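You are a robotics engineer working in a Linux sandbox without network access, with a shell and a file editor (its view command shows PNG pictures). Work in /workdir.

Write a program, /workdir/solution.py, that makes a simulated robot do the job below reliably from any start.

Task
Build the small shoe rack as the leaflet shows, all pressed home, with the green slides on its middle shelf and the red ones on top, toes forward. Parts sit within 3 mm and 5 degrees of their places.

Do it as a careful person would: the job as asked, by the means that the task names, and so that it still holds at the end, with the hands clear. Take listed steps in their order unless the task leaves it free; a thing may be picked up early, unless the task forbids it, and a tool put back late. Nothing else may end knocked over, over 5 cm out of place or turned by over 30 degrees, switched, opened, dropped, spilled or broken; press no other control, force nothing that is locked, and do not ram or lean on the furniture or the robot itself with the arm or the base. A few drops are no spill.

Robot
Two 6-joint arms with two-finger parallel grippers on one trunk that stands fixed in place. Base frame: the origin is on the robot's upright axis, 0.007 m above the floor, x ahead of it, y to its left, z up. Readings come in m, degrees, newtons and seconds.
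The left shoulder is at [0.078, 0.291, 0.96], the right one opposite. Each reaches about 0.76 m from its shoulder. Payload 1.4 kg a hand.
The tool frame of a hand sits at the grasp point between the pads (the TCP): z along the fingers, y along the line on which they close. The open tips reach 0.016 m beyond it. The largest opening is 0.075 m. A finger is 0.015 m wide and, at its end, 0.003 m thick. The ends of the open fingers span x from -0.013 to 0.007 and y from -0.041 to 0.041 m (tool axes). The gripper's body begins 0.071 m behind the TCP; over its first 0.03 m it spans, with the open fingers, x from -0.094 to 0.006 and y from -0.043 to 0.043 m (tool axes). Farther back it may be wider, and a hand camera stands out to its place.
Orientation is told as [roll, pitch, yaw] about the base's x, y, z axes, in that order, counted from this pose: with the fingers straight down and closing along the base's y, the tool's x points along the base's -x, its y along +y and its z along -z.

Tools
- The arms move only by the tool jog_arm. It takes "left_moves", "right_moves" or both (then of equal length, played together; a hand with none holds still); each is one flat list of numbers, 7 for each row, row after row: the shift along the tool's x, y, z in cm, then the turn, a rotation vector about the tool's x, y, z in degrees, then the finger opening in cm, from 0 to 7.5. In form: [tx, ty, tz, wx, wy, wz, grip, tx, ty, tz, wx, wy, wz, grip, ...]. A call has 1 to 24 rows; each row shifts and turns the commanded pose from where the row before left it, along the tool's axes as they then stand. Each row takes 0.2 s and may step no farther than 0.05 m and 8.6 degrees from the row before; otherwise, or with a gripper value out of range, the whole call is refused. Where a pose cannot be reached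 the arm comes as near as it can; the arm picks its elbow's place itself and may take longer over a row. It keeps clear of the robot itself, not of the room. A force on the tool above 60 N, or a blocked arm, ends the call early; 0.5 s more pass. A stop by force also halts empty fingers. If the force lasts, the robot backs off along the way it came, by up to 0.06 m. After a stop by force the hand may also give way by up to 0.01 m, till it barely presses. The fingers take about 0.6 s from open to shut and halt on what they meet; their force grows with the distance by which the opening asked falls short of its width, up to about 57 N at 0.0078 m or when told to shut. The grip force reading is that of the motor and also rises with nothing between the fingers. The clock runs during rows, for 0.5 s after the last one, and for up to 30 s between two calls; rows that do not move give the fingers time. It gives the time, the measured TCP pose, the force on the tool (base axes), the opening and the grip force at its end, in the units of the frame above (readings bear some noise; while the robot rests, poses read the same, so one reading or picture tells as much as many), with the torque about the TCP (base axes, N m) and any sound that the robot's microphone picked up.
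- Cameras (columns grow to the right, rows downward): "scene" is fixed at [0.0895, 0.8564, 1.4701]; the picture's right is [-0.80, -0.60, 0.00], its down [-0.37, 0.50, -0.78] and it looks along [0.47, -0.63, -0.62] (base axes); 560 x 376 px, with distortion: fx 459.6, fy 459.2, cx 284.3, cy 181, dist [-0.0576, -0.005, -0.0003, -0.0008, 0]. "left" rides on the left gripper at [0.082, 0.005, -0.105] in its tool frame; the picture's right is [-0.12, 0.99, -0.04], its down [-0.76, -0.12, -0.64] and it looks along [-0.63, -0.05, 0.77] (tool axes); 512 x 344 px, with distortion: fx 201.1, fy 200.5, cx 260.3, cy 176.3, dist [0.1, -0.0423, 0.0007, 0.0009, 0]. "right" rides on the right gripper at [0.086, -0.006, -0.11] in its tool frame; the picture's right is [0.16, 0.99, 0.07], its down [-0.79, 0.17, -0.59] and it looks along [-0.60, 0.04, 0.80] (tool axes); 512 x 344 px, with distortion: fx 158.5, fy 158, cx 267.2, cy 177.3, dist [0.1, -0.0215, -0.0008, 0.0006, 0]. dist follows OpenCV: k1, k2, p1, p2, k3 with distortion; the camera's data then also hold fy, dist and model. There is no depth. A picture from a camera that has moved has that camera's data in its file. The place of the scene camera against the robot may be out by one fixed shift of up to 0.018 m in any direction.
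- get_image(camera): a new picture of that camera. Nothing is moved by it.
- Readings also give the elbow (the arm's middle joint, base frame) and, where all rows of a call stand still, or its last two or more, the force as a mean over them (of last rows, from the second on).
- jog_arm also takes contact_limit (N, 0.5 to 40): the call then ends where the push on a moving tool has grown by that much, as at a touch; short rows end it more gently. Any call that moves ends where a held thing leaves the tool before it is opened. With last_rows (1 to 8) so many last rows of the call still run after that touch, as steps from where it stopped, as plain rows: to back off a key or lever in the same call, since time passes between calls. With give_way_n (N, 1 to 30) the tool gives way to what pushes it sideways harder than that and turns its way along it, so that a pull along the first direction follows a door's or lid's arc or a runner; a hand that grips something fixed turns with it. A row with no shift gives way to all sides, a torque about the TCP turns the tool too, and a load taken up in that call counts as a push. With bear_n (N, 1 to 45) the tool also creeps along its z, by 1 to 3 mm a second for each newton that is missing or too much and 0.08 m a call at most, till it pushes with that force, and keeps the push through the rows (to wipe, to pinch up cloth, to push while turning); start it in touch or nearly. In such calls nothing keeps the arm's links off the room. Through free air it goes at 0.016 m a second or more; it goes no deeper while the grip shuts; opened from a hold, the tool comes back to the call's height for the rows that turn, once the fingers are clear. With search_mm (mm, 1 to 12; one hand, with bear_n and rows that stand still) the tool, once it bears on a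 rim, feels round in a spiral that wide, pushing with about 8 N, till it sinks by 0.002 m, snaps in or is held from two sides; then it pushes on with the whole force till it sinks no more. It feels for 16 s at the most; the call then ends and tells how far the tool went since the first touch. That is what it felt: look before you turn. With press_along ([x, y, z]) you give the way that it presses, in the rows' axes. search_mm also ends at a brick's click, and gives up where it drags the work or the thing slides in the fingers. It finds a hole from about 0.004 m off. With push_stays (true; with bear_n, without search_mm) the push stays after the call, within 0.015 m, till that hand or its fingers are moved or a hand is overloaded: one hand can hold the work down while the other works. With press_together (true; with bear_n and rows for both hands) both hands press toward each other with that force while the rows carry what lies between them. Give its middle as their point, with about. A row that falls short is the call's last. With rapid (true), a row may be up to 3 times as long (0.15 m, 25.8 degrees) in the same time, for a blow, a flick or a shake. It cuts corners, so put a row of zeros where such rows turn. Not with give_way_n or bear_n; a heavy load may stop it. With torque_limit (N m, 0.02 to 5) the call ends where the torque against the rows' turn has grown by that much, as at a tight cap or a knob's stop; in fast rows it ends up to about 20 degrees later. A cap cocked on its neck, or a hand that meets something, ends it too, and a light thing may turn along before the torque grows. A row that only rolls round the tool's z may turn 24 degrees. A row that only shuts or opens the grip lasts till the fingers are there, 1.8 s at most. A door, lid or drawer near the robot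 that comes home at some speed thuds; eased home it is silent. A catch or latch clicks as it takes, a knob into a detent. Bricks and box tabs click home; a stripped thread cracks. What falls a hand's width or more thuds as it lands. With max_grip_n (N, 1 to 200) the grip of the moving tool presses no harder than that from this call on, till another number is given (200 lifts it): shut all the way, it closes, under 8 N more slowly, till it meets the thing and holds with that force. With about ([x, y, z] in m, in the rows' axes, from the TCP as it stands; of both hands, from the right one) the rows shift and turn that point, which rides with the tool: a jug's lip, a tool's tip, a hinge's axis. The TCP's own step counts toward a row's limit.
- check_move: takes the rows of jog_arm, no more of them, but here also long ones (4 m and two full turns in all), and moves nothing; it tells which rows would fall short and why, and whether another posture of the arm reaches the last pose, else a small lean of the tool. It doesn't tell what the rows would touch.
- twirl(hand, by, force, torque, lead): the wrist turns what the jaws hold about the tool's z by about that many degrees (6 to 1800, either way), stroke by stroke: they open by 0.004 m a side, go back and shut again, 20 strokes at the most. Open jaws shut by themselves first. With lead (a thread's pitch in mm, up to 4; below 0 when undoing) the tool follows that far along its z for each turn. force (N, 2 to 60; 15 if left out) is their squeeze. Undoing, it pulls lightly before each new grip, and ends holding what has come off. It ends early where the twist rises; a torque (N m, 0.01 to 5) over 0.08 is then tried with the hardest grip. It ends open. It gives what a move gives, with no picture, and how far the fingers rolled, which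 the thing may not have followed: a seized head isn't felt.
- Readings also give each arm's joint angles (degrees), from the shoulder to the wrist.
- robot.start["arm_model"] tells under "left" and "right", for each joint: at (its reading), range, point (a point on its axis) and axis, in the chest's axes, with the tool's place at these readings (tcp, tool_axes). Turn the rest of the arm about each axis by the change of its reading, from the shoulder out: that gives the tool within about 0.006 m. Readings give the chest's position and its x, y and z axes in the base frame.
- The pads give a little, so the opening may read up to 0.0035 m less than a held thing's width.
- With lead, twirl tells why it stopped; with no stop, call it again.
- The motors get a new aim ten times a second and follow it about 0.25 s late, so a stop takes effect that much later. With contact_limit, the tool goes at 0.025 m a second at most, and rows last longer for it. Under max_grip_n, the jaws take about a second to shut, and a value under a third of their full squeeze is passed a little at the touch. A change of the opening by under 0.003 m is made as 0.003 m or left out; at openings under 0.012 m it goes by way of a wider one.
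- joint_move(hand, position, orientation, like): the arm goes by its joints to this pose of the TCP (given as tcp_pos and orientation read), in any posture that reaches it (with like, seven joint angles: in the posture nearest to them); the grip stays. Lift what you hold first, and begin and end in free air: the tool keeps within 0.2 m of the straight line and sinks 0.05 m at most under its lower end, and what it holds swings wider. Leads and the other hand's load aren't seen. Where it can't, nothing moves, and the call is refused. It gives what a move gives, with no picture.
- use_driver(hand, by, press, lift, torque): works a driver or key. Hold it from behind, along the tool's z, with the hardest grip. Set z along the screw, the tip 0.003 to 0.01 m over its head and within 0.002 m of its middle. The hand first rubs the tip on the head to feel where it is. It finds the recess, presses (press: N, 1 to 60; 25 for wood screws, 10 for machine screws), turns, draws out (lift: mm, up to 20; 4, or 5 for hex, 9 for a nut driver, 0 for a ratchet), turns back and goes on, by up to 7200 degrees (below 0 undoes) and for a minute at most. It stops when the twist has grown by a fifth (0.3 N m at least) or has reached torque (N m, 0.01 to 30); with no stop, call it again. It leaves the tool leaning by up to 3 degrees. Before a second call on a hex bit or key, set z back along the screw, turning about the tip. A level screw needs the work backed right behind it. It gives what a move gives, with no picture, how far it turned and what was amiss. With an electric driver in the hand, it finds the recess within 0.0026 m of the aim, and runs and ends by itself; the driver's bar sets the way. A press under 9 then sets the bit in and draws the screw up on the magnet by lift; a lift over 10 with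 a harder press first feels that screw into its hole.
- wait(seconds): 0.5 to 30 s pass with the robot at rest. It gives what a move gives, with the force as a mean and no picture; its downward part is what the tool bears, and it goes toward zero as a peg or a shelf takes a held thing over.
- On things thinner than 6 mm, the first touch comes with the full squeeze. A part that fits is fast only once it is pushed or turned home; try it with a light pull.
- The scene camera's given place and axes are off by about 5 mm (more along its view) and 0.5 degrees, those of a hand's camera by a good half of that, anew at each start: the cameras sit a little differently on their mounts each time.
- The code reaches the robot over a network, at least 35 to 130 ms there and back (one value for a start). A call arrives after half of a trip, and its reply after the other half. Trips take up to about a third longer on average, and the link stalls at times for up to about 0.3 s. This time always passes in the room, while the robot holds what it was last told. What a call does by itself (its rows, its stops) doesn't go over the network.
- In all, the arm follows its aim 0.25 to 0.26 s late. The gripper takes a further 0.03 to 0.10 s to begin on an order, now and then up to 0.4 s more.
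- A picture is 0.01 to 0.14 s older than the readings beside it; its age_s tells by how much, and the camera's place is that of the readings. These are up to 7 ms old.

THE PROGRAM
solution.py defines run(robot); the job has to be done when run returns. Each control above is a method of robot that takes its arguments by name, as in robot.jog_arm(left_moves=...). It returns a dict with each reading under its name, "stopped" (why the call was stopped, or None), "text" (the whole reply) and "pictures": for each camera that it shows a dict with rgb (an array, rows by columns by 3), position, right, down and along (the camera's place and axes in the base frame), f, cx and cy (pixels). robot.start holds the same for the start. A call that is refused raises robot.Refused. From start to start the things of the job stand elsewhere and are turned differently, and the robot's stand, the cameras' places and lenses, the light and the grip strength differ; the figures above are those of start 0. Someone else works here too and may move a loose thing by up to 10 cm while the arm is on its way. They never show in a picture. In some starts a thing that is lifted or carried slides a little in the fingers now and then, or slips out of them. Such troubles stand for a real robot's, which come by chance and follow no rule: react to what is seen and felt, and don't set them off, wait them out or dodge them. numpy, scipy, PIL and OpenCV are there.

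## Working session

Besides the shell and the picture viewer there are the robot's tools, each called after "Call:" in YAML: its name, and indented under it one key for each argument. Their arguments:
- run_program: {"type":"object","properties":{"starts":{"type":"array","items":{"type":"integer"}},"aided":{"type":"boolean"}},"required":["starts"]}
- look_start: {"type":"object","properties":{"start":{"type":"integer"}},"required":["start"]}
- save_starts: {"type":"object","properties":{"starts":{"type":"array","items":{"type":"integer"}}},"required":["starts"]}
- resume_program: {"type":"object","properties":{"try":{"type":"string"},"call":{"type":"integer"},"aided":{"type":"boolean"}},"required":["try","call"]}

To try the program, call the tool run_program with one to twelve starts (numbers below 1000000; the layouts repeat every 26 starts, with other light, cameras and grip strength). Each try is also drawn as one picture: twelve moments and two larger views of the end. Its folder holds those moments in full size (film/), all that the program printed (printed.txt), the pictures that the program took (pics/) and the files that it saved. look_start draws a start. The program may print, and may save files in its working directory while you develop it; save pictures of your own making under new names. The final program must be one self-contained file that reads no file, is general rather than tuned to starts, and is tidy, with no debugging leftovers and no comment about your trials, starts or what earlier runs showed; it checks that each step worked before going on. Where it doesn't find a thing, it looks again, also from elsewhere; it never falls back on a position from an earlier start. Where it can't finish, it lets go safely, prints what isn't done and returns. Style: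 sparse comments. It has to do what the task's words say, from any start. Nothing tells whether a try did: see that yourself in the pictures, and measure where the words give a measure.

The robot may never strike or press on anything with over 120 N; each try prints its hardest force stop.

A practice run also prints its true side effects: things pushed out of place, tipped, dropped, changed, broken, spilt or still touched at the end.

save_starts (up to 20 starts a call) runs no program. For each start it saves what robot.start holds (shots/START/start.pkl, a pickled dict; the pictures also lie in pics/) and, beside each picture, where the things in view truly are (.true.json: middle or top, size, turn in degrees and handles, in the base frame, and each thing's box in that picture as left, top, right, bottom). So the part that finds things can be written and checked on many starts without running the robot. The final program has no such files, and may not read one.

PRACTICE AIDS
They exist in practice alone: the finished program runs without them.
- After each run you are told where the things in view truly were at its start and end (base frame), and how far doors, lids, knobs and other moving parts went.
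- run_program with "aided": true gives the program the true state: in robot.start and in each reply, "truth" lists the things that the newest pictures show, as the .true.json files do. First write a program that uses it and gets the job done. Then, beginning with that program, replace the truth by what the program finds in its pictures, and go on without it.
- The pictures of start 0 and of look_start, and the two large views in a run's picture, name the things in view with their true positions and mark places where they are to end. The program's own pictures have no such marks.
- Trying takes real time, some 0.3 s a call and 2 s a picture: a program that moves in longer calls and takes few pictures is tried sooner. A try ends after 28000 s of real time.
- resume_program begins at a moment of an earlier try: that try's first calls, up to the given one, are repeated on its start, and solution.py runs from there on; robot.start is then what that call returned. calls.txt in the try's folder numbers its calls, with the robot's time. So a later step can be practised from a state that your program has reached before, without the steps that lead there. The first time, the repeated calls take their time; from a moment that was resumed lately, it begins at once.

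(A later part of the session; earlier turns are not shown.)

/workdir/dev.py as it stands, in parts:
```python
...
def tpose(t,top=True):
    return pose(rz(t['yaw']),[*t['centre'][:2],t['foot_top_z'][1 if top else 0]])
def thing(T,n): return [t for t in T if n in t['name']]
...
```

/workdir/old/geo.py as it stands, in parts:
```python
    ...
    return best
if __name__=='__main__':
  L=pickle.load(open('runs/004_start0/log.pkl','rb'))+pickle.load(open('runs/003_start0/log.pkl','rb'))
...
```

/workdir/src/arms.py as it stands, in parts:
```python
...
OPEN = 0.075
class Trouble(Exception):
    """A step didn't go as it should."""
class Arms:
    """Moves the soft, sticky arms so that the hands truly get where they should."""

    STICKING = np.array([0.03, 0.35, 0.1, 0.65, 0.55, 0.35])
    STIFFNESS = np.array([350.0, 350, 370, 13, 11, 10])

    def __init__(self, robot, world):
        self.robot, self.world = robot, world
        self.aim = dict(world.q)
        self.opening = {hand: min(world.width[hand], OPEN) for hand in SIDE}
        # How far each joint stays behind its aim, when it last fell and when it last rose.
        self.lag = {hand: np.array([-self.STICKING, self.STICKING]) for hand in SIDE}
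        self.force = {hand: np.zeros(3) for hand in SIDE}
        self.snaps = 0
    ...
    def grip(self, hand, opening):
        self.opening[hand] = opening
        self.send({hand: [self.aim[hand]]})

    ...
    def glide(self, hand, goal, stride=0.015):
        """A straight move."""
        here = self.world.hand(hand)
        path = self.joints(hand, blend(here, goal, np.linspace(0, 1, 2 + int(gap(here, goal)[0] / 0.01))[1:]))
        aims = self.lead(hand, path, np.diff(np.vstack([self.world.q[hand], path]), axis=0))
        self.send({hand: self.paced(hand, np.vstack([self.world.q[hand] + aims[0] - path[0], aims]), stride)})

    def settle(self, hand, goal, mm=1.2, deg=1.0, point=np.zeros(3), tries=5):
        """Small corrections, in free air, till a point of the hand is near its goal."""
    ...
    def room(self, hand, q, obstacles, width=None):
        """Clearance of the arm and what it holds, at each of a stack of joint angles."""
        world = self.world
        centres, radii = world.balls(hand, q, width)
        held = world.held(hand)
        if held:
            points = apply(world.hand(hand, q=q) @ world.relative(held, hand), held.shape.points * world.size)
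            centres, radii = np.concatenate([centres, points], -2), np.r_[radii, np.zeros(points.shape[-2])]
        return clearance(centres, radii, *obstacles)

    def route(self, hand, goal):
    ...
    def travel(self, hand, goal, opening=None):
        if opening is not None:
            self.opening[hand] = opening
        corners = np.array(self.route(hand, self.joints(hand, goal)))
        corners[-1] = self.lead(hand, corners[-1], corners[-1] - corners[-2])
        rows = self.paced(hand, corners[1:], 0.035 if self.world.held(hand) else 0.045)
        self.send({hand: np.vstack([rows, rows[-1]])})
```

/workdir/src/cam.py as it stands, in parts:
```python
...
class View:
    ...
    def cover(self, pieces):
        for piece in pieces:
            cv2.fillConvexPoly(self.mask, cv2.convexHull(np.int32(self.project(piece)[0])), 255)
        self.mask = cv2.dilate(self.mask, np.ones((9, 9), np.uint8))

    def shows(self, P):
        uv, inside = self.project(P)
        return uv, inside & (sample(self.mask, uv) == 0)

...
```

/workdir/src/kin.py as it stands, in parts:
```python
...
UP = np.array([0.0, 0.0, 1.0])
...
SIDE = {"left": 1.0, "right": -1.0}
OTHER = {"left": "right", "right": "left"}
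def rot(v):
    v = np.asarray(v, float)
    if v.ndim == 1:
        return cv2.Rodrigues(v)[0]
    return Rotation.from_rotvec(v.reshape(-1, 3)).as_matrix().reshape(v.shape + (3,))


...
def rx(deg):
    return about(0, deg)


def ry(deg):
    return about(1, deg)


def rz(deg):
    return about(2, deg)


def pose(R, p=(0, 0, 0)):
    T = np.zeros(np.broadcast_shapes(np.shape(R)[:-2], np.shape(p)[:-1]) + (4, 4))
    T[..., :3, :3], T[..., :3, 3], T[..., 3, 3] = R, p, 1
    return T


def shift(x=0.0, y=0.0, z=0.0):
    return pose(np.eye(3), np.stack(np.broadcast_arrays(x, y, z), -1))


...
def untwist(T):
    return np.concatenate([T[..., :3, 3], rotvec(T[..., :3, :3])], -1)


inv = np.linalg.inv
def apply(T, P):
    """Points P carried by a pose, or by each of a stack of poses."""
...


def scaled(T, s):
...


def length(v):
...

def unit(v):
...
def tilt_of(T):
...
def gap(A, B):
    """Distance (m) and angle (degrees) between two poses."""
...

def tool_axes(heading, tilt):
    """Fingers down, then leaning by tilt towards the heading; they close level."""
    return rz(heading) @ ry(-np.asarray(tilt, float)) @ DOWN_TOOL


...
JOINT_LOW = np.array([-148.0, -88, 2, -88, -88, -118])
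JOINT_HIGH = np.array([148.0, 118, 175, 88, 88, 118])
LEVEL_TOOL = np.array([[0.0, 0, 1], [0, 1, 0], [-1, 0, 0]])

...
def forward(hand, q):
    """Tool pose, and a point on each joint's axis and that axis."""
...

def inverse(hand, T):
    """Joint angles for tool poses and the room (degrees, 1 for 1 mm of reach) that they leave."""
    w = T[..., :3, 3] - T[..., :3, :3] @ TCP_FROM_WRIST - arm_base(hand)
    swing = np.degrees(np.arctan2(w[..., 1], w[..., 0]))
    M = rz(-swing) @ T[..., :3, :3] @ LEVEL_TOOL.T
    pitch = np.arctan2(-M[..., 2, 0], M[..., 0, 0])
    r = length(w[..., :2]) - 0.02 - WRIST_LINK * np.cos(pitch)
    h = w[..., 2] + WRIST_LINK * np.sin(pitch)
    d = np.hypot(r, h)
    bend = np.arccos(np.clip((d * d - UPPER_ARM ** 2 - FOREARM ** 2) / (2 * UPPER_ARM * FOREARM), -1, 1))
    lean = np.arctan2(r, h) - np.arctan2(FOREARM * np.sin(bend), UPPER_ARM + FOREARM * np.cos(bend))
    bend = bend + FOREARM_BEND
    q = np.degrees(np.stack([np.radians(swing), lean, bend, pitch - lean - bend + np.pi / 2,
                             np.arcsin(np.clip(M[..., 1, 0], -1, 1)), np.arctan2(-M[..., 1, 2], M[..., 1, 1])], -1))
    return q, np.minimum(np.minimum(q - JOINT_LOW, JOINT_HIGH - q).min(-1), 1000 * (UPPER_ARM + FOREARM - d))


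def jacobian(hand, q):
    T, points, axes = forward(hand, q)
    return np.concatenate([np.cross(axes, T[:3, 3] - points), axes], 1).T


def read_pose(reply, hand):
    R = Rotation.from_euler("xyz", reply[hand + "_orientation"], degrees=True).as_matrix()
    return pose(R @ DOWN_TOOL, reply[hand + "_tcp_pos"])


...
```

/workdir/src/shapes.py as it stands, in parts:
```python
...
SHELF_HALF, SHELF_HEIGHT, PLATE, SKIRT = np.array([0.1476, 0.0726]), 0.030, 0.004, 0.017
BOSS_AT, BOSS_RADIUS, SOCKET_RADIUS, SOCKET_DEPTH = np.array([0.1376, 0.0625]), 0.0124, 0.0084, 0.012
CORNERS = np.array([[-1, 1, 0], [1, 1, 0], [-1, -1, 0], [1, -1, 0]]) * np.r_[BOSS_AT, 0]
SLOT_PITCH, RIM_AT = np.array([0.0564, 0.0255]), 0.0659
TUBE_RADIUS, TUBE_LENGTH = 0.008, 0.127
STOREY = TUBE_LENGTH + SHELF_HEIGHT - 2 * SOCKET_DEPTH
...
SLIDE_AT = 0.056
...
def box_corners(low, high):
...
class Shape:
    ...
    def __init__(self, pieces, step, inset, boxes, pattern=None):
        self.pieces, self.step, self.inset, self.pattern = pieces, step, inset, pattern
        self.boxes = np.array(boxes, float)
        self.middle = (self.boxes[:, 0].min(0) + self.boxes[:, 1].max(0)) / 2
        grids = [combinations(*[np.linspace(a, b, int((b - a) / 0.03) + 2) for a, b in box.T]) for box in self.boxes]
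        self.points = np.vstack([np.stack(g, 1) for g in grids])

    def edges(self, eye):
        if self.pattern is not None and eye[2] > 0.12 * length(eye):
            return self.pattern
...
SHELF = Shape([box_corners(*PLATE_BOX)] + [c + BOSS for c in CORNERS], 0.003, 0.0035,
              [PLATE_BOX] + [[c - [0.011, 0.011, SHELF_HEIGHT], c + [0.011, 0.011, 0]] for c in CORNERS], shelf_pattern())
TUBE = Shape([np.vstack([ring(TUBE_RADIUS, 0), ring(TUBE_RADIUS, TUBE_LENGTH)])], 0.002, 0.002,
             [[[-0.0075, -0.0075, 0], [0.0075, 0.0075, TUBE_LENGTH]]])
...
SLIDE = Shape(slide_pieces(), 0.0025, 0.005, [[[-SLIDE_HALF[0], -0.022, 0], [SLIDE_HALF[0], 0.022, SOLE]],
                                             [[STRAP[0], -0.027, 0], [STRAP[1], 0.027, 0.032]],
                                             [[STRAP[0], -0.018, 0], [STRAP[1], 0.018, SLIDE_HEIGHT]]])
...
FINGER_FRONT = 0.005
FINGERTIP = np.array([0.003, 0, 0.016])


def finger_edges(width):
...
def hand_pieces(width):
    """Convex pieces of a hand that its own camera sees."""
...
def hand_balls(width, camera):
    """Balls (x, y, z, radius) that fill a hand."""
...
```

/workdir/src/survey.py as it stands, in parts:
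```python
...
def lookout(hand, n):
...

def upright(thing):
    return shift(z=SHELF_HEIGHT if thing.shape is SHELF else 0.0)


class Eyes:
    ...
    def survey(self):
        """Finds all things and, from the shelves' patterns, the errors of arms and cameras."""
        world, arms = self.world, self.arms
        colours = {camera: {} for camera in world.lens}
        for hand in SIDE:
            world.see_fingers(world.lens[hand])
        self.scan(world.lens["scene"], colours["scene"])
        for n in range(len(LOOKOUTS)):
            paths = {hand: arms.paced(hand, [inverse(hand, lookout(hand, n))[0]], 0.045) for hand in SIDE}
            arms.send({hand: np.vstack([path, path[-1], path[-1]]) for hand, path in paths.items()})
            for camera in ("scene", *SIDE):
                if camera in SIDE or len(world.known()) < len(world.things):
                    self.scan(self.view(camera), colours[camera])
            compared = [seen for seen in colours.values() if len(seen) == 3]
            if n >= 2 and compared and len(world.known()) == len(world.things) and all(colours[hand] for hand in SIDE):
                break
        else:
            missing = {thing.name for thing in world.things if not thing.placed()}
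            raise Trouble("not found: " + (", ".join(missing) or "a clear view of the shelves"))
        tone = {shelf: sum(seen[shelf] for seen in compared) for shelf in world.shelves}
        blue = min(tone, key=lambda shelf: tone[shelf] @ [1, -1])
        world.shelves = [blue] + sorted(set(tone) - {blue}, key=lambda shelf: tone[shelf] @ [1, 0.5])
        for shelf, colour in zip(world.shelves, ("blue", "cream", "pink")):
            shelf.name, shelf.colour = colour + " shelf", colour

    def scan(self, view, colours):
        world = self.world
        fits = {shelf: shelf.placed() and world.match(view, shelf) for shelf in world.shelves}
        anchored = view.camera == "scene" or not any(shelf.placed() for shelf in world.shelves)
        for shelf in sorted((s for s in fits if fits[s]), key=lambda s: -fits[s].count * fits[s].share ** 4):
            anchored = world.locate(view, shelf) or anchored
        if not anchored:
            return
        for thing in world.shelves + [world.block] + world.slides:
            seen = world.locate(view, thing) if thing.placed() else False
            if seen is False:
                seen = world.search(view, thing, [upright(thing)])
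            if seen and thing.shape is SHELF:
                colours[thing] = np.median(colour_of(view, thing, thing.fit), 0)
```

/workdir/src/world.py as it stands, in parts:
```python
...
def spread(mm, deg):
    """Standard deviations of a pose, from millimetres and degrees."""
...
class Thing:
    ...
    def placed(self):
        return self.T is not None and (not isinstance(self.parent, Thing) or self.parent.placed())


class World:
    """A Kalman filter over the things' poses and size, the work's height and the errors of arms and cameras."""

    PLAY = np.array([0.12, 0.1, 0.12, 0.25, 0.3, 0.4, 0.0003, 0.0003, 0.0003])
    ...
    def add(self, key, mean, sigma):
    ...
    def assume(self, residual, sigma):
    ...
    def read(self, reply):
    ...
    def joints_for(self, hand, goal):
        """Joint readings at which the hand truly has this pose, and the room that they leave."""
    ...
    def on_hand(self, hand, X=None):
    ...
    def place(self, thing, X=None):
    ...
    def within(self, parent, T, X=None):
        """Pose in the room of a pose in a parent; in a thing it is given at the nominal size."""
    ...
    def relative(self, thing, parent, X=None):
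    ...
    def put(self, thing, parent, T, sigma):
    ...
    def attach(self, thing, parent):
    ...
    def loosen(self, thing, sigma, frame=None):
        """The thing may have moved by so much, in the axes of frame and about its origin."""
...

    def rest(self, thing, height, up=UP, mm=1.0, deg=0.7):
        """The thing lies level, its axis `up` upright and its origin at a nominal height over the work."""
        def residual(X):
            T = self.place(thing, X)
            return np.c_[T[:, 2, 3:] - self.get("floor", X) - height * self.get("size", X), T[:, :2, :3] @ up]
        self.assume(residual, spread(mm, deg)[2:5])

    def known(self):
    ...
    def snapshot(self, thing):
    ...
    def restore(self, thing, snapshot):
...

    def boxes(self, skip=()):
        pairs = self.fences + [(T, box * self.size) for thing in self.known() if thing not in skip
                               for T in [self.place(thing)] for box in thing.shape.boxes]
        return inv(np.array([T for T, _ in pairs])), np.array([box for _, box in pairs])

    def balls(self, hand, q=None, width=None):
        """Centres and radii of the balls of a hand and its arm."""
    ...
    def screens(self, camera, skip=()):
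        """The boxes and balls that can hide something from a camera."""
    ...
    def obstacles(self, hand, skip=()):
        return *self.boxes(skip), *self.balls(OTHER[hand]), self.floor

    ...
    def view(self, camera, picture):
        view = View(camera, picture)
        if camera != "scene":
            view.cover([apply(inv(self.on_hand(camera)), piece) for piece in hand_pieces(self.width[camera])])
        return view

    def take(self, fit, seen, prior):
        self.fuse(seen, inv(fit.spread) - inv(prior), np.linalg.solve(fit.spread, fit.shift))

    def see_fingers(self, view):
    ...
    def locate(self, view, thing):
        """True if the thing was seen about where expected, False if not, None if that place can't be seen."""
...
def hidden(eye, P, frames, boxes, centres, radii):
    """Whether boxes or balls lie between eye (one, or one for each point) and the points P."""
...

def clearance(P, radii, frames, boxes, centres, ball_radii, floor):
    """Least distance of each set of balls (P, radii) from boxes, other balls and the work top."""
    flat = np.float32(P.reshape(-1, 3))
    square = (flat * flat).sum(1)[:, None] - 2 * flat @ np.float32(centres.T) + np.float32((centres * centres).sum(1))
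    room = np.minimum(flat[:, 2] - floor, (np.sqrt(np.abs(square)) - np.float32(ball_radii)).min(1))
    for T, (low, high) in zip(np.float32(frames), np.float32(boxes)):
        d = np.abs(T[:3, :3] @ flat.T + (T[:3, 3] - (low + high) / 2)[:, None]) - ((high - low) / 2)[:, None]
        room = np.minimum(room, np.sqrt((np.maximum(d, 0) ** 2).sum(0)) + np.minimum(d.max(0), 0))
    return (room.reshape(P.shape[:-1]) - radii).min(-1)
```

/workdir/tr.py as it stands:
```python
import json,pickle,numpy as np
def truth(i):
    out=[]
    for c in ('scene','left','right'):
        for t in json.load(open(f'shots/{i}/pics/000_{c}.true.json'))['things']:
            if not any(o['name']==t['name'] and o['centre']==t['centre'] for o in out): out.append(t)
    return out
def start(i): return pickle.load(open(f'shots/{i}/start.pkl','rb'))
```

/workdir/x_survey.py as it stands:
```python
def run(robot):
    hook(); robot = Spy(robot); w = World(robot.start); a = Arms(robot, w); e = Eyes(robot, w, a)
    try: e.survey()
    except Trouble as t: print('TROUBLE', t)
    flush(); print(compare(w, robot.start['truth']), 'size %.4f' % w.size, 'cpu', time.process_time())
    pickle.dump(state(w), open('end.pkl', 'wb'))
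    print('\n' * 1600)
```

```bash
cd /workdir && mv t1.py t2.py x_survey.py old/ && python - <<'E'
from tr import *
import numpy as np
for i in range(0,40,3):
    s=start(i);p=s['pictures']
    print(i,np.round(p['scene']['position'],2),np.round(p['scene']['along'],2),round(p['scene']['f']),p['scene']['rgb'].shape[:2],round(p['left']['f']),round(p['right']['f']),np.round(s['left_tcp_pos'],2),np.round(s['right_tcp_pos'],2))
E
cat runs/010_start0/calls.txt | cut -c1-150 | head; grep -h -i "heard\|leaves\|left the\|slip" runs/*/printed.txt | cut -c1-200 | sort | uniq | head
```

```text
0 [0.09 0.86 1.47] [ 0.47 -0.63 -0.62] 460 (376, 560) 201 158 [0.3  0.15 0.98] [ 0.27 -0.44  0.98]
3 [0.05 0.8  1.64] [ 0.41 -0.5  -0.76] 391 (376, 560) 160 174 [0.33 0.22 0.98] [ 0.31 -0.12  0.98]
6 [0.27 0.94 2.01] [ 0.12 -0.55 -0.83] 484 (376, 560) 148 196 [0.32 0.23 0.99] [ 0.26 -0.08  0.99]
9 [0.02 1.09 1.63] [ 0.36 -0.69 -0.63] 474 (376, 560) 177 174 [0.31 0.29 0.98] [ 0.3  -0.39  0.98]
12 [0.03 1.01 1.75] [ 0.39 -0.65 -0.65] 474 (376, 560) 181 162 [0.31 0.11 0.99] [ 0.24 -0.48  1.02]
15 [-0.04  0.85  1.43] [ 0.5  -0.58 -0.64] 462 (376, 560) 168 160 [0.33 0.37 0.97] [ 0.31 -0.35  0.97]
18 [0.08 0.87 1.52] [ 0.41 -0.6  -0.69] 445 (376, 560) 172 201 [0.31 0.24 1.02] [ 0.27 -0.04  0.99]
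21 [0.07 0.69 1.63] [ 0.28 -0.46 -0.84] 349 (376, 560) 165 167 [0.29 0.17 1.01] [ 0.31 -0.11  0.98]
24 [0.04 0.82 1.5 ] [ 0.36 -0.62 -0.7 ] 378 (376, 560) 161 155 [0.29 0.16 1.02] [ 0.26 -0.09  0.99]
27 [0.4  0.92 1.41] [ 0.17 -0.79 -0.58] 434 (376, 560) 164 145 [0.34 0.2  0.98] [ 0.32 -0.1   0.98]
30 [0.42 0.88 1.48] [ 0.18 -0.75 -0.63] 385 (376, 560) 137 155 [0.26 0.46 0.99] [ 0.29 -0.16  1.01]
33 [-0.49  0.55  1.59] [ 0.74 -0.4  -0.55] 474 (376, 560) 184 153 [0.27 0.07 0.98] [ 0.24 -0.49  0.98]
36 [-0.44  1.38  1.82] [ 0.48 -0.68 -0.55] 488 (376, 560) 146 170 [0.27 0.45 0.99] [ 0.3  -0.15  0.99]
39 [0.32 0.59 1.68] [ 0.16 -0.52 -0.84] 361 (376, 560) 170 213 [0.29 0.42 0.99] [ 0.32 -0.23  1.02]
1 5.5 s jog_arm
2 5.6 s get_image
3 7.0 s get_image
4 8.4 s get_image
5 12.5 s jog_arm
6 12.6 s get_image
7 13.1 s get_image
8 16.7 s jog_arm
9 16.8 s get_image
10 17.7 s get_image
STOP None ['heard: snap']
down 12 t 41.6 p [0.6032 0.2133 0.8625] [2.2, -31.6, -14.3] F [-6.1, 0.0, 20.0] w 0.0143 56.9  ['heard: snap']
down 24 t 95.6 p [0.6033 0.2122 0.8641] [3.7, -35.3, -14.8] F [-3.9, -0.8, 9.1] w 0.0143 57.1  ['heard: snap']
down 30 t 44.7 p [0.4892 0.2028 0.8628] [2.9, -21.8, -17.6] F [-3.1, 1.2, 17.4] w 0.0143 56.9  ['heard: snap']
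{'bear_n': 15} t 160.8 p [ 0.4845 -0.0543  0.8632] [-1.9, -29.6, 28.4] F [1.1, -2.4, 16.7] w 0.0143 56.4  ['heard: snap']
```

```bash
cd /workdir && mkdir -p old/src2 && cp src/* old/src2/ && git init -q . 2>/dev/null; printf 'runs\nshots\nv\npics\nold\nstart0\n__pycache__\n' > .gitignore
cat > src/plan.py <<'E'


# ---------------------------------------------------------------- choosing grips and places

NEVER = 1000.0
SAME = {TUBE: np.array([flip @ pose(rz(a)) for flip in (np.eye(4), pose(rx(180), TUBE_LENGTH * UP)) for a in range(0, 360, 15)]),
        SHELF: pose(rz([0, 180])), SLIDE: np.eye(4)[None]}


class Grip:
    """A hand's pose in a thing, the opening to come with, the width that it holds, and its drawback."""

    def __init__(self, T, opening, width, cost):
        self.T, self.opening, self.width, self.cost = T, opening, width, cost


def grips_for(shape, s):
    if shape is TUBE:
        return [Grip(pose(tool_axes(0, tilt), (TUBE_LENGTH * s - 0.016) * UP) @ shift(z=-short), 0.04, 2 * TUBE_RADIUS * s,
                     400 * short + (tilt < 0)) for tilt in range(-90, 91, 6) for short in (0, 0.008)]
    if shape is SLIDE:
        return [Grip(pose(tool_axes(heading, tilt), np.array([0.017 + way * back, 0, 0.024]) * s), OPEN, 0.053 * s,
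                     abs(tilt - 15) / 40 + 60 * back)
                for heading, way in ((0, -1), (180, 1)) for tilt in range(-30, 67, 4) for back in (0, 0.012)]
    rim = [Grip(pose(tool_axes(heading, tilt), np.array([slot * SLOT_PITCH[0], RIM_AT, 0]) * s), 0.026, 0.0134 * s,
                abs(tilt - 15) / 40 + 0.7 * abs(slot))
           for heading in (0, 180) for tilt in range(-18, 55, 6) for slot in (-1, 0, 1)]
    edge = [Grip(pose(tool_axes(heading, 90) @ rz(roll), np.array([x, 0.002 - SHELF_HALF[1], -SKIRT / 2]) * s), 0.04, SKIRT * s,
                 1 + abs(heading - 90) / 60 + 15 * abs(x))
            for heading in range(45, 136, 15) for roll in (-90, 90) for x in (-0.05, 0, 0.05)]
    return rim + edge


def way_off(T):
    """The way that a hand leaves a grip: up, or backwards if one finger is under the other."""
    return np.where(np.abs(T[..., 2, 1:2]) < 0.7, UP, -T[..., :3, 2])


def backed(T, distance):
    return pose(T[..., :3, :3], T[..., :3, 3] + np.asarray(distance)[..., None] * way_off(T))


class Planner:
    def __init__(self, world):
        self.world = world

    def grips(self, thing, hand):
        """The grips at which the hand's body stays off the thing itself."""
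        s = self.world.size
        body = hand_balls(OPEN, self.world.mount[hand][:3, 3])[FINGER_BALLS:]
        grips = grips_for(thing.shape, s)
        centres = apply(np.array([grip.T for grip in grips]), body[:, :3])
        room = np.min([box_distance(centres, box * s) for box in thing.shape.boxes], 0) - body[:, 3]
        return [grip for grip, free in zip(grips, room.min(1)) if free > 0.006]

    def rate(self, hand, poses, opening, skip=(), pressing=False):
        """Cost of each hand pose, by the room for the joints and round the arm, there and on the way in."""
        world, flat = self.world, poses.reshape(-1, 4, 4)
        cost, live = np.zeros(len(flat)), np.flatnonzero(inverse(hand, flat)[1] > -20)
        boxes = world.boxes(skip)
        for distance in (0, 0.04):
            if not len(live):
                break
            q, room = world.joints_for(hand, backed(flat[live], distance))
            if pressing and not distance:
                give = yielding(hand, q, flat[live, :3, 3])
                cost[live] += 3 * length(give[:, 3:])
                room = np.minimum(room, 10 + joint_room(q + 45 * give))
            live, q, room = live[room > 4], q[room > 4], room[room > 4]
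            centres, radii = world.balls(hand, q, opening)
            radii[:FINGER_BALLS] -= 0.006
            clear = clearance(centres, radii, *boxes, world.floor)
            cost[live] += 8 / np.minimum(room, 30) + 0.012 / np.clip(clear, 0.001, 0.025)
            live = live[clear > 0.006]
        result = np.full(len(flat), NEVER)
        result[live] = cost[live]
        return result.reshape(poses.shape[:-2])

    def rate_grips(self, hand, thing, places, grips, pressing=False):
        """Costs by place, grip and way round."""
        turns = scaled(SAME[thing.shape], self.world.size)
        poses = places[..., None, None, :, :] @ turns @ np.array([grip.T for grip in grips])[:, None]
        cost = self.rate(hand, poses, max(grip.opening for grip in grips), [thing], pressing and thing.shape is TUBE)
        return cost + np.array([grip.cost / 2 for grip in grips])[:, None]

    def turned(self, thing, grip, way):
        return Grip(scaled(SAME[thing.shape][way], self.world.size) @ grip.T, grip.opening, grip.width, grip.cost)

    def pick(self, things, goal):
        """Hand, thing and grip; if possible a grip that also suits the goal."""
        options = []
        for hand in SIDE:
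            grips = self.grips(things[0], hand)
            there = self.rate_grips(hand, things[0], goal, grips, True).min(1)
            for thing in things:
                cost = self.rate_grips(hand, thing, self.world.place(thing), grips) + np.minimum(there, 12)[:, None]
                g, way = np.unravel_index(cost.argmin(), cost.shape)
                options.append((cost.min(), hand, thing, self.turned(thing, grips[g], way)))
        best = min(options, key=lambda option: option[0])
        if best[0] >= NEVER:
            raise Trouble(f"no hand can take the {things[0].name}")
        return best[1:]

    def present_grip(self, hand):
        world = self.world
        return Grip(inv(world.relative(world.held(hand), hand)), world.width[hand] + 0.012, world.width[hand], 0)

    def delivery(self, hand, goal):
        """The way round in which the hand can bring what it holds to the goal, or None."""
        thing = self.world.held(hand)
        cost = self.rate_grips(hand, thing, goal, [self.present_grip(hand)], True)[0]
        return SAME[thing.shape][cost.argmin()] if cost.min() < NEVER else None

    def onward(self, hand, thing, places, goal, count):
        """For each place, the cost and the grip with which the hand takes the thing on from there to the goal."""
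        grips = self.grips(thing, hand)
        there = self.rate_grips(hand, thing, goal, grips, True).min(1)
        best = np.argsort(there)[:count]
        cost = self.rate_grips(hand, thing, places, [grips[g] for g in best]) + there[best, None]
        g, way = np.unravel_index(cost.reshape(len(places), -1).argmin(1), cost.shape[1:])
        return cost.min((1, 2)), [self.turned(thing, grips[best[i]], j) for i, j in zip(g, way)]

    def free(self, thing, places, margin, skip=()):
        points = apply(places, thing.shape.points * self.world.size)
        return clearance(points, 0, *self.world.boxes([thing, *skip]), 0) > margin

    def meeting(self, giver, goal):
        """Where in the air one hand holds a shelf out, and the grip with which the other takes it."""
        world, taker = self.world, OTHER[giver]
        thing, held = world.held(giver), self.present_grip(giver)
        x, y, z, yaw = world.rng.uniform([0.28, -0.25, world.floor + 0.17, -180], [0.6, 0.25, world.floor + 0.45, 180], (2500, 4)).T
        places = shift(x, y, z) @ pose(rz(yaw))
        places = places[inverse(giver, places @ held.T)[1] > 10][:500]
        places = places[self.free(thing, places, 0.04)]
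        cost, grips = self.onward(taker, thing, places, goal, 8)
        cost += self.rate(giver, places @ held.T, held.opening, [thing])
        for k in np.argsort(cost)[:(cost < NEVER).sum()]:
            theirs = world.balls(giver, world.joints_for(giver, backed(places[k] @ held.T, [0, 0.04]))[0], OPEN)
            ours = world.balls(taker, world.joints_for(taker, backed(places[k] @ grips[k].T, [0, 0.05]))[0], OPEN)
            if ball_distance(*ours, theirs[0].reshape(-1, 3), np.tile(theirs[1], 2)).min() > 0.04:
                return places[k], grips[k]
        raise Trouble("the hands can't meet")

    def station(self, hand, goal=None):
        """A free place on the work for what the hand holds; with a goal, one from which a hand can take it there."""
        world, thing = self.world, self.world.held(hand)
        spots = world.rng.dirichlet(np.full(len(world.ground), 0.08), 3000) @ world.ground
        places = shift(*spots.T, world.floor) @ pose(rz(world.rng.uniform(0, 360, len(spots)))) @ scaled(lying(thing)[0], world.size)
        held = self.present_grip(hand)
        places = places[inverse(hand, places @ held.T)[1] > 0]
        places = places[self.free(thing, places, 0.012)][:400]
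        cost = self.rate(hand, places @ held.T, OPEN, [thing])
        places, cost = places[cost < NEVER], cost[cost < NEVER]
        if goal is not None and len(places):
            cost += np.min([self.onward(taker, thing, places, goal, 8)[0] for taker in SIDE], 0)
        if not (cost < NEVER).any():
            raise Trouble(f"no place to put the {thing.name} down")
        return places[cost.argmin()]
E
python - <<'E'
import re
p='/workdir/src/world.py';s=open(p).read()
i=s.index('def clearance(')
s=s[:i]+'''def box_distance(P, box):
    d = np.abs(P - box.mean(0)) - (box[1] - box[0]) / 2
    return length(np.maximum(d, 0)) + np.minimum(d.max(-1), 0)


def clearance(P, radii, frames, boxes, floor):
    """Least distance of each set of balls (P, radii) from boxes and from the work's top, up to about 0.05 m."""
    flat = np.float32(P.reshape(-1, 3))
    room = np.minimum(flat[:, 2] - floor, 0.1)
    for T, box in zip(np.float32(frames), np.float32(boxes)):
        local = T[:3, :3] @ flat.T + T[:3, 3:]
        near = np.flatnonzero(((local > box[0, :, None] - 0.1) & (local < box[1, :, None] + 0.1)).all(0))
        room[near] = np.minimum(room[near], box_distance(local[:, near].T, box))
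    return (room.reshape(P.shape[:-1]) - radii).min(-1)


def ball_distance(P, radii, centres, other_radii):
    square = (P * P).sum(-1)[..., None] - 2 * P @ centres.T + (centres * centres).sum(1)
    return ((np.sqrt(np.abs(square)) - other_radii).min(-1) - radii).min(-1)
'''
s=s.replace('''        return *self.boxes(skip), *self.balls(OTHER[hand]), self.floor''','''        return (*self.boxes(skip), self.floor), self.balls(OTHER[hand])''')
open(p,'w').write(s)
p='/workdir/src/kin.py';s=open(p).read()
s=s.replace('''def inverse(hand, T):''','''def joint_room(q):
    return np.minimum(q - JOINT_LOW, JOINT_HIGH - q).min(-1)


def inverse(hand, T):''')
s=s.replace("np.minimum(np.minimum(q - JOINT_LOW, JOINT_HIGH - q).min(-1), 1000","np.minimum(joint_room(q), 1000")
i=s.index('def jacobian');j=s.index('def read_pose')
s=s[:i]+'''def yielding(hand, q, point):
    """How far the joints' aims have to lead them (degrees) for each newton that a point of the hand bears down with."""
    _, joints, axes = forward(hand, q)
    return np.degrees(-np.cross(axes, point[..., None, :] - joints)[..., 2] / JOINT_STIFFNESS)


'''+s[j:]
s=s.replace('LEVEL_TOOL = ','JOINT_STIFFNESS = np.array([225.0, 225, 240, 13, 11, 10])\nLEVEL_TOOL = ')
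open(p,'w').write(s)
p='/workdir/src/shapes.py';s=open(p).read()
s=s.replace('FINGERTIP = np.array([0.003, 0, 0.016])\n','FINGERTIP = np.array([0.003, 0, 0.016])\nFINGER_BALLS = 36\n')
open(p,'w').write(s)
E
cat old/e7.py | head -80
```

```text
def run(robot):
    x=Y(robot);h='left';D=[]
    K=np.array([280,280,250,13,13,13.])
    def rec(tag):
        r=x.last;D.append((tag,inverse(h,x.cmd[h])[0],inverse(h,x.T(h))[0],np.r_[r[h+'_contact_force'],r[h+'_moment']],r['time']))
    def toq(q,tag,n=2):
        T=forward(h,q)[0];r=x.jog(h,x.rows(x.cmd[h],T,x.grip[h],.008,2)+[[0]*6+[x.grip[h]]]*n);x.cmd[h]=T;rec(tag)
        if r['stopped'] or extra(r): print(r['stopped'],extra(r))
        return r
    x.mv('right',pose(tool_axes(0,15),(.3,-.4,.97)))
    B=x.W('blue');p=apply(B,(-.12*x.s,.067*x.s,0))
    for tl,hd in ((42,0),(42,-70)):
        G=pose(tool_axes(bearing(h,p)+hd,tl),p)@shift(-.005,0,-.016)
        x.mv(h,shift(z=.12)@G,0.);x.loc(h,'blue')
        x.mv(h,shift(z=.01)@G,n=1)
        x.mv(h,shift(z=-.008)@G,step=.005);x.hold(h,2)
        q1=inverse(h,x.T(h))[0];I=np.zeros(6)
        for F in (5,10,15,20,25,30,35,35,20,5,0):
            if F>5: I[3:]+=.7*(q1-inverse(h,x.T(h))[0])[3:]
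            else: I*=0
            r=toq(q1+I+np.degrees(jacobian(h,q1).T@[0,0,-F,0,0,0]/K),'pr%d'%hd)
            d=D[-1];print(F,d[3],((x.T(h)[:3,3]-forward(h,q1)[0][:3,3])*1000).round(1),(d[1]-d[2]).round(1),(-jacobian(h,d[2]).T@d[3]).round(2))
            if r['stopped']: x.cmd[h]=x.T(h);break
        x.mv(h,shift(z=.12)@G)
    pickle.dump(D,open('d.pkl','wb'))
```

```bash
cd /workdir && python - <<'E'
p='/workdir/src/arms.py';s=open(p).read()
s=s.replace("    STIFFNESS = np.array([350.0, 350, 370, 13, 11, 10])\n","")
s=s.replace('''        _, joints, axes = forward(hand, q)
        per_newton = np.degrees(-np.cross(axes, point - joints)[:, 2] / self.STIFFNESS)
        per_newton[:3] *= 1.55
        trim = np.zeros(6)
''','''        per_newton, trim = yielding(hand, q, point), np.zeros(6)
''')
s=s.replace('''        return clearance(centres, radii, *obstacles)
''','''        return np.minimum(clearance(centres, radii, *obstacles[0]), ball_distance(centres, radii, *obstacles[1]) - 0.015)

    def standoff(self, hand, T, least, way=None):
        """The nearest pose, at least so far off T, that has free air round it."""
        world = self.world
        poses = shift(*(np.arange(0, 0.17, 0.01)[:, None] * (way_off(T) if way is None else way)).T) @ T
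        q, room = world.joints_for(hand, poses)
        n = max(np.argmax(np.r_[room < 1, True]), 1)
        clear = self.room(hand, q[:n], world.obstacles(hand, [world.held(hand)]), max(self.opening[hand], world.width[hand]))
        return poses[np.argmax(np.minimum(clear, 0.02) + np.minimum(np.arange(n) - 100 * least, 0))]

    def back_off(self, hand, least, way=None):
        self.glide(hand, self.standoff(hand, self.world.hand(hand), least, way))
''')
open(p,'w').write(s)
p='/workdir/src/survey.py';s=open(p).read()
s=s.replace('''def upright(thing):
    return shift(z=SHELF_HEIGHT if thing.shape is SHELF else 0.0)
''','''def lying(thing):
    """The ways in which a thing may lie on the work."""
    if thing.shape is TUBE:
        return [pose(ry(90), (-TUBE_LENGTH / 2, 0, TUBE_RADIUS))]
    return [shift(z=SHELF_HEIGHT if thing.shape is SHELF else 0.0)]
''').replace('[upright(thing)]','lying(thing)')
s=s.replace('''            shelf.name, shelf.colour = colour + " shelf", colour
''','''            shelf.name, shelf.colour = colour + " shelf", colour
        world.mark_out()
''')
s+='''
    def look(self, cameras, things):
        """Takes new pictures and returns those of the things that they show, even if these have shifted a little."""
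        world, seen = self.world, set()
        self.views = [self.view(camera) for camera in cameras]
        for thing in world.known():
            if thing.root() is thing:
                world.stir(thing, 0.3, 0.15)
        anchors = [shelf for shelf in world.shelves if shelf.parent not in SIDE]
        for view in self.views:
            for thing in anchors + [thing for thing in things if thing not in anchors]:
                if thing.placed() and world.locate(view, thing):
                    seen.add(thing)
        for thing, (mm, deg) in itertools.product(things, ((3, 2), (10, 8))):
            if thing.placed() and not any(other.root() is thing.root() for other in seen):
                before = world.snapshot(thing.root())
                world.stir(thing.root(), mm, deg)
                if any([world.locate(view, thing) for view in self.views]):
                    seen.add(thing)
                else:
                    world.restore(thing.root(), before)
        return seen

    def sight(self, camera, poses, things, focus):
        """Information on how two things stand to each other that a camera would get from each of the poses."""
        world, lens, doubt = self.world, self.world.lens[camera], 0
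        for thing in things:
            own = thing.shape.marks
            P = apply(world.place(thing), own * world.size)
            ray = P - poses[:, None, :3, 3]
            eyes = np.repeat(poses[:, :3, 3], len(P), 0)
            shown = lens.shows(apply(inv(poses), P))[1]
            shown &= ~hidden(eyes, eyes + ray.reshape(-1, 3), *world.screens(camera, [thing])).reshape(shown.shape)
            weight = shown * (lens.f[0] / np.maximum(length(ray), 0.15) / 0.2) ** 2 / len(P)
            if thing.shape is SHELF:
                weight *= np.clip(-3 * unit(ray)[..., 2] - 0.5, 0.02, 1) ** 2
            weight *= np.clip(5 * shown.mean(1, keepdims=True) - 1.5, 0, 1)
            across = np.eye(3) - unit(ray)[..., None] * unit(ray)[..., None, :]
            J = point_motion(P - focus)
            doubt = doubt + inv(np.einsum("pia,np,npij,pjb->nab", J, weight, across, J, optimize=True) + np.diag(spread(30, 3) ** -2))
        return inv(doubt)

    def vantage(self, hand, things, spots):
        """A pose from which this hand's camera best helps the others to see how two things meet at the spots."""
        world, focus, n = self.world, spots.mean(0), 4000
        heading, tilt, roll, far = world.rng.uniform([-150, 15, -70, 0.13], [150, 100, 70, 0.45], (n, 4)).T
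        axes = tool_axes(heading, tilt) @ rz(roll + 90)
        cameras = pose(axes @ rot(world.rng.normal([0.1, 0, 0], [0.25, 0.35, 0], (n, 3))), focus - far[:, None] * axes[..., 2])
        poses = cameras @ inv(world.on_hand(hand))
        q, room = world.joints_for(hand, poses)
        keep = np.flatnonzero(room > 8)
        keep = keep[self.arms.room(hand, q[keep], world.obstacles(hand), OPEN) > 0.035][:300]
        if not len(keep):
            return None
        info = self.sight(hand, cameras[keep], things, focus)
        for camera in ("scene", OTHER[hand]):
            info += 0.3 * self.sight(camera, world.camera(camera)[None], things, focus)
        J = point_motion(spots - focus) * [[1], [1], [0.5]]
        error = np.sqrt(np.einsum("pia,nab,pib->n", J, inv(info), J) / len(spots))
        return poses[keep[np.argmin(error * (1 + length(q[keep] - world.q[hand]) / 600))]]
'''
s=s.replace('''            world.see_fingers(world.lens[hand])
''','''            world.see_fingers(world.lens[hand])
            world.mask_hand(world.lens[hand])
''')
open(p,'w').write(s)
p='/workdir/src/world.py';s=open(p).read()
s=s.replace('''        if camera != "scene":
            view.cover([apply(inv(self.on_hand(camera)), piece) for piece in hand_pieces(self.width[camera])])
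        return view
''','''        if camera != "scene":
            self.mask_hand(view)
        return view

    def mask_hand(self, view):
        view.cover([apply(inv(self.on_hand(view.camera)), piece) for piece in hand_pieces(self.width[view.camera])])
''')
s=s.replace('''or self.parent.placed())
''','''or self.parent.placed())

    def root(self):
        """The thing that this one moves with."""
        return self.parent.root() if isinstance(self.parent, Thing) and self.shape is not SLIDE else self
''')
s=s.replace('''    def rest(self, thing''','''    def stir(self, thing, mm, deg):
        """The thing may have slid: any way in a hand, else along what it lies on."""
        if thing.parent in SIDE:
            self.loosen(thing, spread([mm, mm / 3, mm], [deg, 1.5 * deg, deg]), self.hand(thing.parent))
        else:
            self.loosen(thing, spread([mm, mm, mm / 10], [deg / 6, deg / 6, deg]), shift(*self.place(thing)[:3, 3]))

    def rest(self, thing''')
s=s.replace('''    def boxes(self, skip=()):''','''    def mark_out(self):
        """Notes where the work surely bears, and fences off what lies behind and beside the things."""
        self.ground = np.vstack([apply(self.place(thing), box_corners(*thing.shape.boxes[0])[::2] * self.size / 2)[:, :2]
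                                 for thing in self.known() if thing.parent is None])
        frame = self.place(self.shelves[0]) @ self.facing(self.shelves[0])
        points = np.vstack([apply(inv(frame) @ self.place(thing), thing.shape.points * self.size) for thing in self.known()])
        right, back = points.max(0)[:2] + [0.12, 0.03]
        self.fences += [(frame, np.array([[-2, back, -1], [2, 2, 0.25]])), (frame, np.array([[right, -2, -1], [2, 2, 2]])),
                        (frame, np.array([[-2, back + 0.12, -1], [2, 2, 2]]))]

    def facing(self, shelf):
        """The turn that makes a shelf's y point away from the robot."""
        return pose(rz(0 if self.place(shelf)[0, 1] > 0 else 180))

    def boxes(self, skip=()):''')
open(p,'w').write(s)
p='/workdir/src/kin.py';s=open(p).read()
s=s.replace('''def tool_axes(''','''def point_motion(P):
    """For each point, the matrix that turns a small twist into its shift."""
    return np.concatenate([np.tile(np.eye(3), (len(P), 1, 1)), np.cross(P[:, None], np.eye(3))], 2)


def tool_axes(''')
open(p,'w').write(s)
p='/workdir/src/shapes.py';s=open(p).read()
s=s.replace('''for g in grids])
''','''for g in grids])
        marks = self.points if pattern is None else pattern[:, :3]
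        self.marks = marks[np.random.default_rng(0).permutation(len(marks))[:40]]
''')
open(p,'w').write(s)
E
git mv -f src/survey.py src/eyes.py 2>/dev/null || mv src/survey.py src/eyes.py
cat > src/job.py <<'E'


# ---------------------------------------------------------------- the job


class Job:
    def __init__(self, robot):
        self.world = World(robot.start)
        self.arms = Arms(robot, self.world)
        self.eyes = Eyes(robot, self.world, self.arms)
        self.planner = Planner(self.world)

    def park(self, hand):
        rest = pose(tool_axes(SIDE[hand] * 40, 10), (0.22, SIDE[hand] * 0.47, 1.06))
        if gap(self.world.hand(hand), rest)[0] > 0.03:
            self.arms.travel(hand, rest, OPEN)

    def watch(self, hand, things, spots):
        vantage = self.eyes.vantage(hand, things, spots)
        if vantage is not None:
            self.arms.travel(hand, vantage, OPEN)

    def take(self, hand, thing, grip):
        """Closes the hand on a thing."""
        world, arms = self.world, self.arms
        company = [tube for tube in world.tubes if tube.parent is thing.parent is world.block] or [thing]

        def goal():
            return world.place(thing) @ grip.T

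        def check():
            before = goal()
            if thing not in self.eyes.look([hand] + [h for h in SIDE if h == thing.parent] + ["scene"], company):
                raise Trouble(f"the {thing.name} isn't where it was")
            if gap(before, goal())[0] > 0.02:
                raise Trouble(f"the {thing.name} has moved")

        arms.opening[hand] = grip.opening
        arms.travel(hand, arms.standoff(hand, goal(), 0.05))
        check()
        arms.glide(hand, backed(goal(), 0.035))
        arms.settle(hand, backed(goal(), 0.035), 2, 1.5)
        arms.glide(hand, backed(goal(), 0.002), 0.008)
        check()
        arms.settle(hand, goal())
        arms.grip(hand, 0)
        if abs(world.width[hand] + 0.001 - grip.width) > 0.002 + 0.1 * grip.width:
            arms.grip(hand, grip.opening)
            arms.back_off(hand, 0.04)
            raise Trouble(f"the fingers missed the {thing.name}")
        world.attach(thing, hand)
        world.loosen(thing, spread([0.5, 2, 0.5], [2, 0.5, 2]), world.hand(hand))
        world.assume(lambda X: untwist(world.relative(thing, hand, X) @ grip.T)[:, 1::2], spread(0.4, 0.7)[1::2])

    def fetch(self, hand, thing, grip):
        self.park(OTHER[hand])
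        self.take(hand, thing, grip)
        self.arms.back_off(hand, 0.04, UP)

    def carrying(self, hand, place):
        """The hand's pose at which what it holds has this place."""
        return place @ inv(self.world.relative(self.world.held(hand), hand))

    def release(self, hand, parent=None):
        world, thing = self.world, self.world.held(hand)
        if thing:
            world.attach(thing, parent)
        self.arms.grip(hand, min(world.width[hand] + 0.015, OPEN))
        self.arms.back_off(hand, 0.04)

    def hand_over(self, giver, goal):
        thing = self.world.held(giver)
        place, grip = self.planner.meeting(giver, goal)
        self.arms.travel(giver, self.carrying(giver, place))
        self.take(OTHER[giver], thing, grip)
        self.release(giver)

    def put_down(self, hand, goal=None):
        arms = self.arms
        down = self.carrying(hand, self.planner.station(hand, goal))
        arms.travel(hand, arms.standoff(hand, down, 0.03, UP))
        arms.glide(hand, down)
        self.release(hand)

    def bring(self, things, parent, T, height):
        """Brings one of the things to some height over pose T in the parent; tells the hand and the way round."""
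        world, arms, planner = self.world, self.arms, self.planner
        for _ in range(6):
            goal = world.within(parent, T)
            hand = next((hand for hand in SIDE if world.held(hand)), None)
            if hand is None:
                self.fetch(*planner.pick(things, goal))
                continue
            self.park(OTHER[hand])
            way = planner.delivery(hand, goal)
            if way is not None:
                arms.travel(hand, arms.standoff(hand, self.carrying(hand, world.within(parent, T @ way)), height, UP))
                return hand, T @ way
            if things[0].shape is SHELF:
                self.hand_over(hand, goal)
            else:
                self.put_down(hand, goal)
        raise Trouble(f"no grip suits the {things[0].name}")

    def set_tube(self, shelf, corner):
        world, arms = self.world, self.arms
        hand, T = self.bring([tube for tube in world.tubes if not tube.done], shelf, shift(*corner - SOCKET_DEPTH * UP), 0.035)
        tube, depth = world.held(hand), SOCKET_DEPTH * world.size

        def goal(height):
            return self.carrying(hand, shift(z=height) @ world.within(shelf, T))

        def miss():
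            return world.place(tube)[:3, 3] - world.within(shelf, T)[:3, 3]

        def tip():
            return world.relative(tube, hand)[:3, 3]

        cameras = [hand, OTHER[hand]]
        self.eyes.look([hand, "scene"], [shelf, tube])
        arms.glide(hand, goal(depth + 0.01))
        self.watch(OTHER[hand], [shelf, tube], world.place(tube)[None, :3, 3])
        self.eyes.look(cameras, [shelf, tube])
        snaps = arms.snaps
        for _ in range(6):
            arms.glide(hand, goal(depth + 0.003), 0.006)
            for _ in range(3):
                arms.settle(hand, goal(depth + 0.003), 0.6, 1.0, tip())
                log("settled", mm(miss()))
                self.eyes.look(cameras, [shelf, tube])
                log("seen", mm(miss()), tilt_of(world.place(tube)).round(1))
                if length(miss()[:2]) < 0.0007:
                    break
            arms.glide(hand, goal(depth - 0.005), 0.004)
            log("down", mm(miss()), arms.force[hand])
            if miss()[2] < depth - 0.003:
                break
        else:
            raise Trouble("the tube didn't go in")
        arms.glide(hand, goal(0), 0.004)
        log("bottom", mm(miss()), arms.force[hand])
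        if not arms.press(hand, apply(world.place(tube), 0.11 * UP), (10, 18, 24, 30, 36, 42), lambda: arms.snaps > snaps):
            raise Trouble("the tube didn't snap in")
        log("pressed", mm(miss()), arms.force[hand])
        world.put(tube, shelf, shift(*corner - SOCKET_DEPTH * UP), spread(0.2, 0.3))
        world.stir(shelf.root(), 1.5, 0.5)
        tube.done = True
        self.release(hand)

    def set_shelf(self, shelf, below):
        world, arms = self.world, self.arms
        hand, T = self.bring([shelf], below, shift(z=STOREY), 0.035)
        arms.glide(hand, self.carrying(hand, shift(z=0.02) @ world.within(below, T)))
        self.watch(OTHER[hand], [shelf, below], apply(world.place(shelf), CORNERS * world.size))
        arms.glide(hand, self.carrying(hand, world.within(below, T)))
        world.put(shelf, below, shift(z=STOREY), spread(0.5, 0.3))
        shelf.done = True
        self.release(hand)

    def set_slide(self, colour, shelf, side):
        world, arms = self.world, self.arms
        slides = [slide for slide in world.slides if slide.colour == colour and not slide.done]
        hand, T = self.bring(slides, shelf, world.facing(shelf) @ pose(rz(-90), (side * SLIDE_AT, 0, 0)), 0.03)
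        slide = world.held(hand)
        self.watch(OTHER[hand], [shelf, slide], world.place(slide)[None, :3, 3])
        arms.glide(hand, self.carrying(hand, world.within(shelf, T)))
        slide.done = True
        self.release(hand, shelf)

    def steps(self):
        world = self.world
        blue, cream, pink = world.shelves
        for below, above, colour in ((blue, cream, "green"), (cream, pink, "red")):
            for corner in sorted(CORNERS, key=lambda corner: -apply(world.place(blue), corner)[0]):
                yield f"a tube on the {below.name}", self.set_tube, (below, corner)
            yield f"the {above.name}", self.set_shelf, (above, below)
            for side in (1, -1):
                yield f"a {colour} slide", self.set_slide, (colour, above, side)
E
cat > mock.py <<'E'
"""Kinematic dry run of the planner on the true layouts."""
import os,sys
os.environ['MODS']='kin shapes cam world arms eyes plan job';os.environ['OMP_NUM_THREADS']=os.environ['OPENBLAS_NUM_THREADS']='1'
exec(open('dev.py').read())
def log(*a): pass
def mm(v): return v
def world_from_truth(job,i):
    w=job.world;T=truth(i);s=thing(T,'blue')[0]['size'][0]/.3
    w.x[w.at['size']]=s;w.x[w.at['floor']]=thing(T,'blue')[0]['foot_top_z'][0]
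    for sh,c in zip(w.shelves,('blue','cream','pink')):
        sh.name,sh.colour=c+' shelf',c;t=thing(T,c)[0];w.put(sh,None,pose(rz(t['yaw']),[*t['centre'][:2],w.floor+.03*s]),spread(1,1))
    w.put(w.block,None,tpose(thing(T,'block')[0],0),spread(1,1))
    L=thing(T,'green')+thing(T,'red')
    if len(L)<4:
        for j in (i+26,i-26):
            if 0<=j<40: L+=[t for t in thing(truth(j),'slide') if min(length(np.subtract(t['centre'],u['centre'])[:2]) for u in L)>.05]
    for sl in w.slides:
        t=next((t for t in L if sl.colour in t['name']),None)
        if t: L.remove(t);w.put(sl,None,pose(rz(t['yaw']),[*t['centre'][:2],w.floor]),spread(1,1))
        else: sl.done=True
    w.mark_out()
    for h in SIDE: w.mask_hand(w.lens[h]);w.q[h]=job.arms.aim[h]=inverse(h,lookout(h,2))[0]
OUT=[];ROWS=[0]
def send(a,paths):
    for h,p in paths.items(): a.aim[h]=a.world.q[h]=np.array(p[-1]);ROWS[0]+=len(p)+2.5
    for h in paths:
        if a.opening[h]>0: a.world.width[h]=a.opening[h]
Arms.send=send;Arms.STICKING=np.zeros(6)
def press(a,h,p,f,done): a.snaps+=1;return True
Arms.press=press
Eyes.look=lambda e,c,t: set(t)
otake=Job.take
def take(j,hand,th,grip):
    og=j.arms.grip
    def g(h,o): og(h,o);j.world.width[h]=o or grip.width-.001
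    j.arms.grip=g
    try: otake(j,hand,th,grip)
    finally: del j.arms.grip
    H=j.world.hand(hand);OUT.append('%s%d'%(hand[0],(180-tilt_of(H))*(1 if H[2,0]<.01 else -1)))
Job.take=take
def dry(i):
    job=Job(type('R',(),dict(start=start(i))));world_from_truth(job,i);OUT.clear();ROWS[0]=0;t=time.time()
    for name,f,a in job.steps():
        for k in range(2):
            try: f(*a);break
            except Trouble as e: OUT.append('<%s>'%e)
            except IndexError: OUT.append('<none>');break
        else: break
        OUT.append('|' if 'tube' not in name else '')
    print(i,' '.join(filter(None,OUT)),'%.0fs sim %.0fs cpu'%(ROWS[0]*.2,time.time()-t),flush=True)
    return job
if __name__=='__main__':
    for i in map(int,sys.argv[1:]): dry(i)
E
time python mock.py 0 1 2
```

```text
0 r41 l29 r17 l11 r17 <the hands can't meet> <the hands can't meet> 92s sim 3s cpu
1 l53 r29 l23 r11 l17 <the hands can't meet> <the hands can't meet> 94s sim 4s cpuTraceback (most recent call last):
  File "/workdir/mock.py", line 53, in <module>
    for i in map(int,sys.argv[1:]): dry(i)
                                    ~~~^^^
  File "/workdir/mock.py", line 42, in dry
    job=Job(type('R',(),dict(start=start(i))));world_from_truth(job,i);OUT.clear();ROWS[0]=0;t=time.time()
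                                               ~~~~~~~~~~~~~~~~^^^^^^^
  File "/workdir/mock.py", line 12, in world_from_truth
    w.put(w.block,None,tpose(thing(T,'block')[0],0),spread(1,1))
                             ~~~~~~~~~~~~~~~~^^^
IndexError: list index out of range

real	0m7.255s
user	0m6.846s
sys	0m0.248s
```

```bash
cd /workdir && python - <<'E'
s=open('mock.py').read()
s=s.replace("    w.put(w.block,None,tpose(thing(T,'block')[0],0),spread(1,1))\n","""    B=thing(T,'block') or (i<14 and thing(truth(i+26),'block'))
    B=tpose(B[0],0) if B else w.place(w.shelves[0])@w.facing(w.shelves[0])@shift(y=-.168);B[2,3]=w.floor
    w.put(w.block,None,B,spread(1,1))
""")
open('mock.py','w').write(s)
E
cat > t1.py <<'E'
exec(open('mock.py').read().split("if __name__")[0])
j=dry(0);w=j.world;p=j.planner;b,c,k=w.shelves
goal=w.within(b,shift(z=STOREY))
for h in SIDE:
    G=p.grips(c,h);print(len(G));C=p.rate_grips(h,c,goal,G);print(h,np.sort(C.ravel())[:10])
    poses=goal@SAME[SHELF]@np.array([g.T for g in G])[:,None];q,room=inverse(h,poses);print((room>4).sum())
    ce,ra=w.balls(h,q[room>4],.04);fr,bx=w.boxes([c])
    D=np.array([box_distance(apply(T,ce),B)-ra for T,B in zip(fr,bx)])
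    for n in range(0,D.shape[1],6): print(np.unravel_index(D[:,n].argmin(),D[:,n].shape),D[:,n].min().round(4),end=';')
print(w.held('right'),p.rate_grips('right',c,goal,[p.present_grip('right')]))
E
python t1.py | sed 's/np.int64//g'
```

```text
0 r41 l29 r17 l11 r17 <the hands can't meet> <the hands can't meet> 92s sim 3s cpu
98
left [1.7838 1.784  1.8964 2.1345 2.1436 2.162  2.1899 2.1921 2.197  2.2558]
36
((0), (51)) 0.029;((0), (51)) 0.029;((0), (51)) 0.029;((0), (51)) 0.029;((0), (51)) 0.029;((31), (42)) -0.0168;98
right [   2.2014    2.2558    2.3308    2.4203 1000.0375 1000.0375 1000.0375 1000.0375 1000.0375 1000.0375]
27
((0), (51)) 0.029;((32), (46)) -0.0081;((33), (47)) -0.0114;((34), (45)) -0.0181;((31), (34)) -0.0099;<__main__.Thing object at 0x7f39d340df90> [[1000. 1000.]]
```

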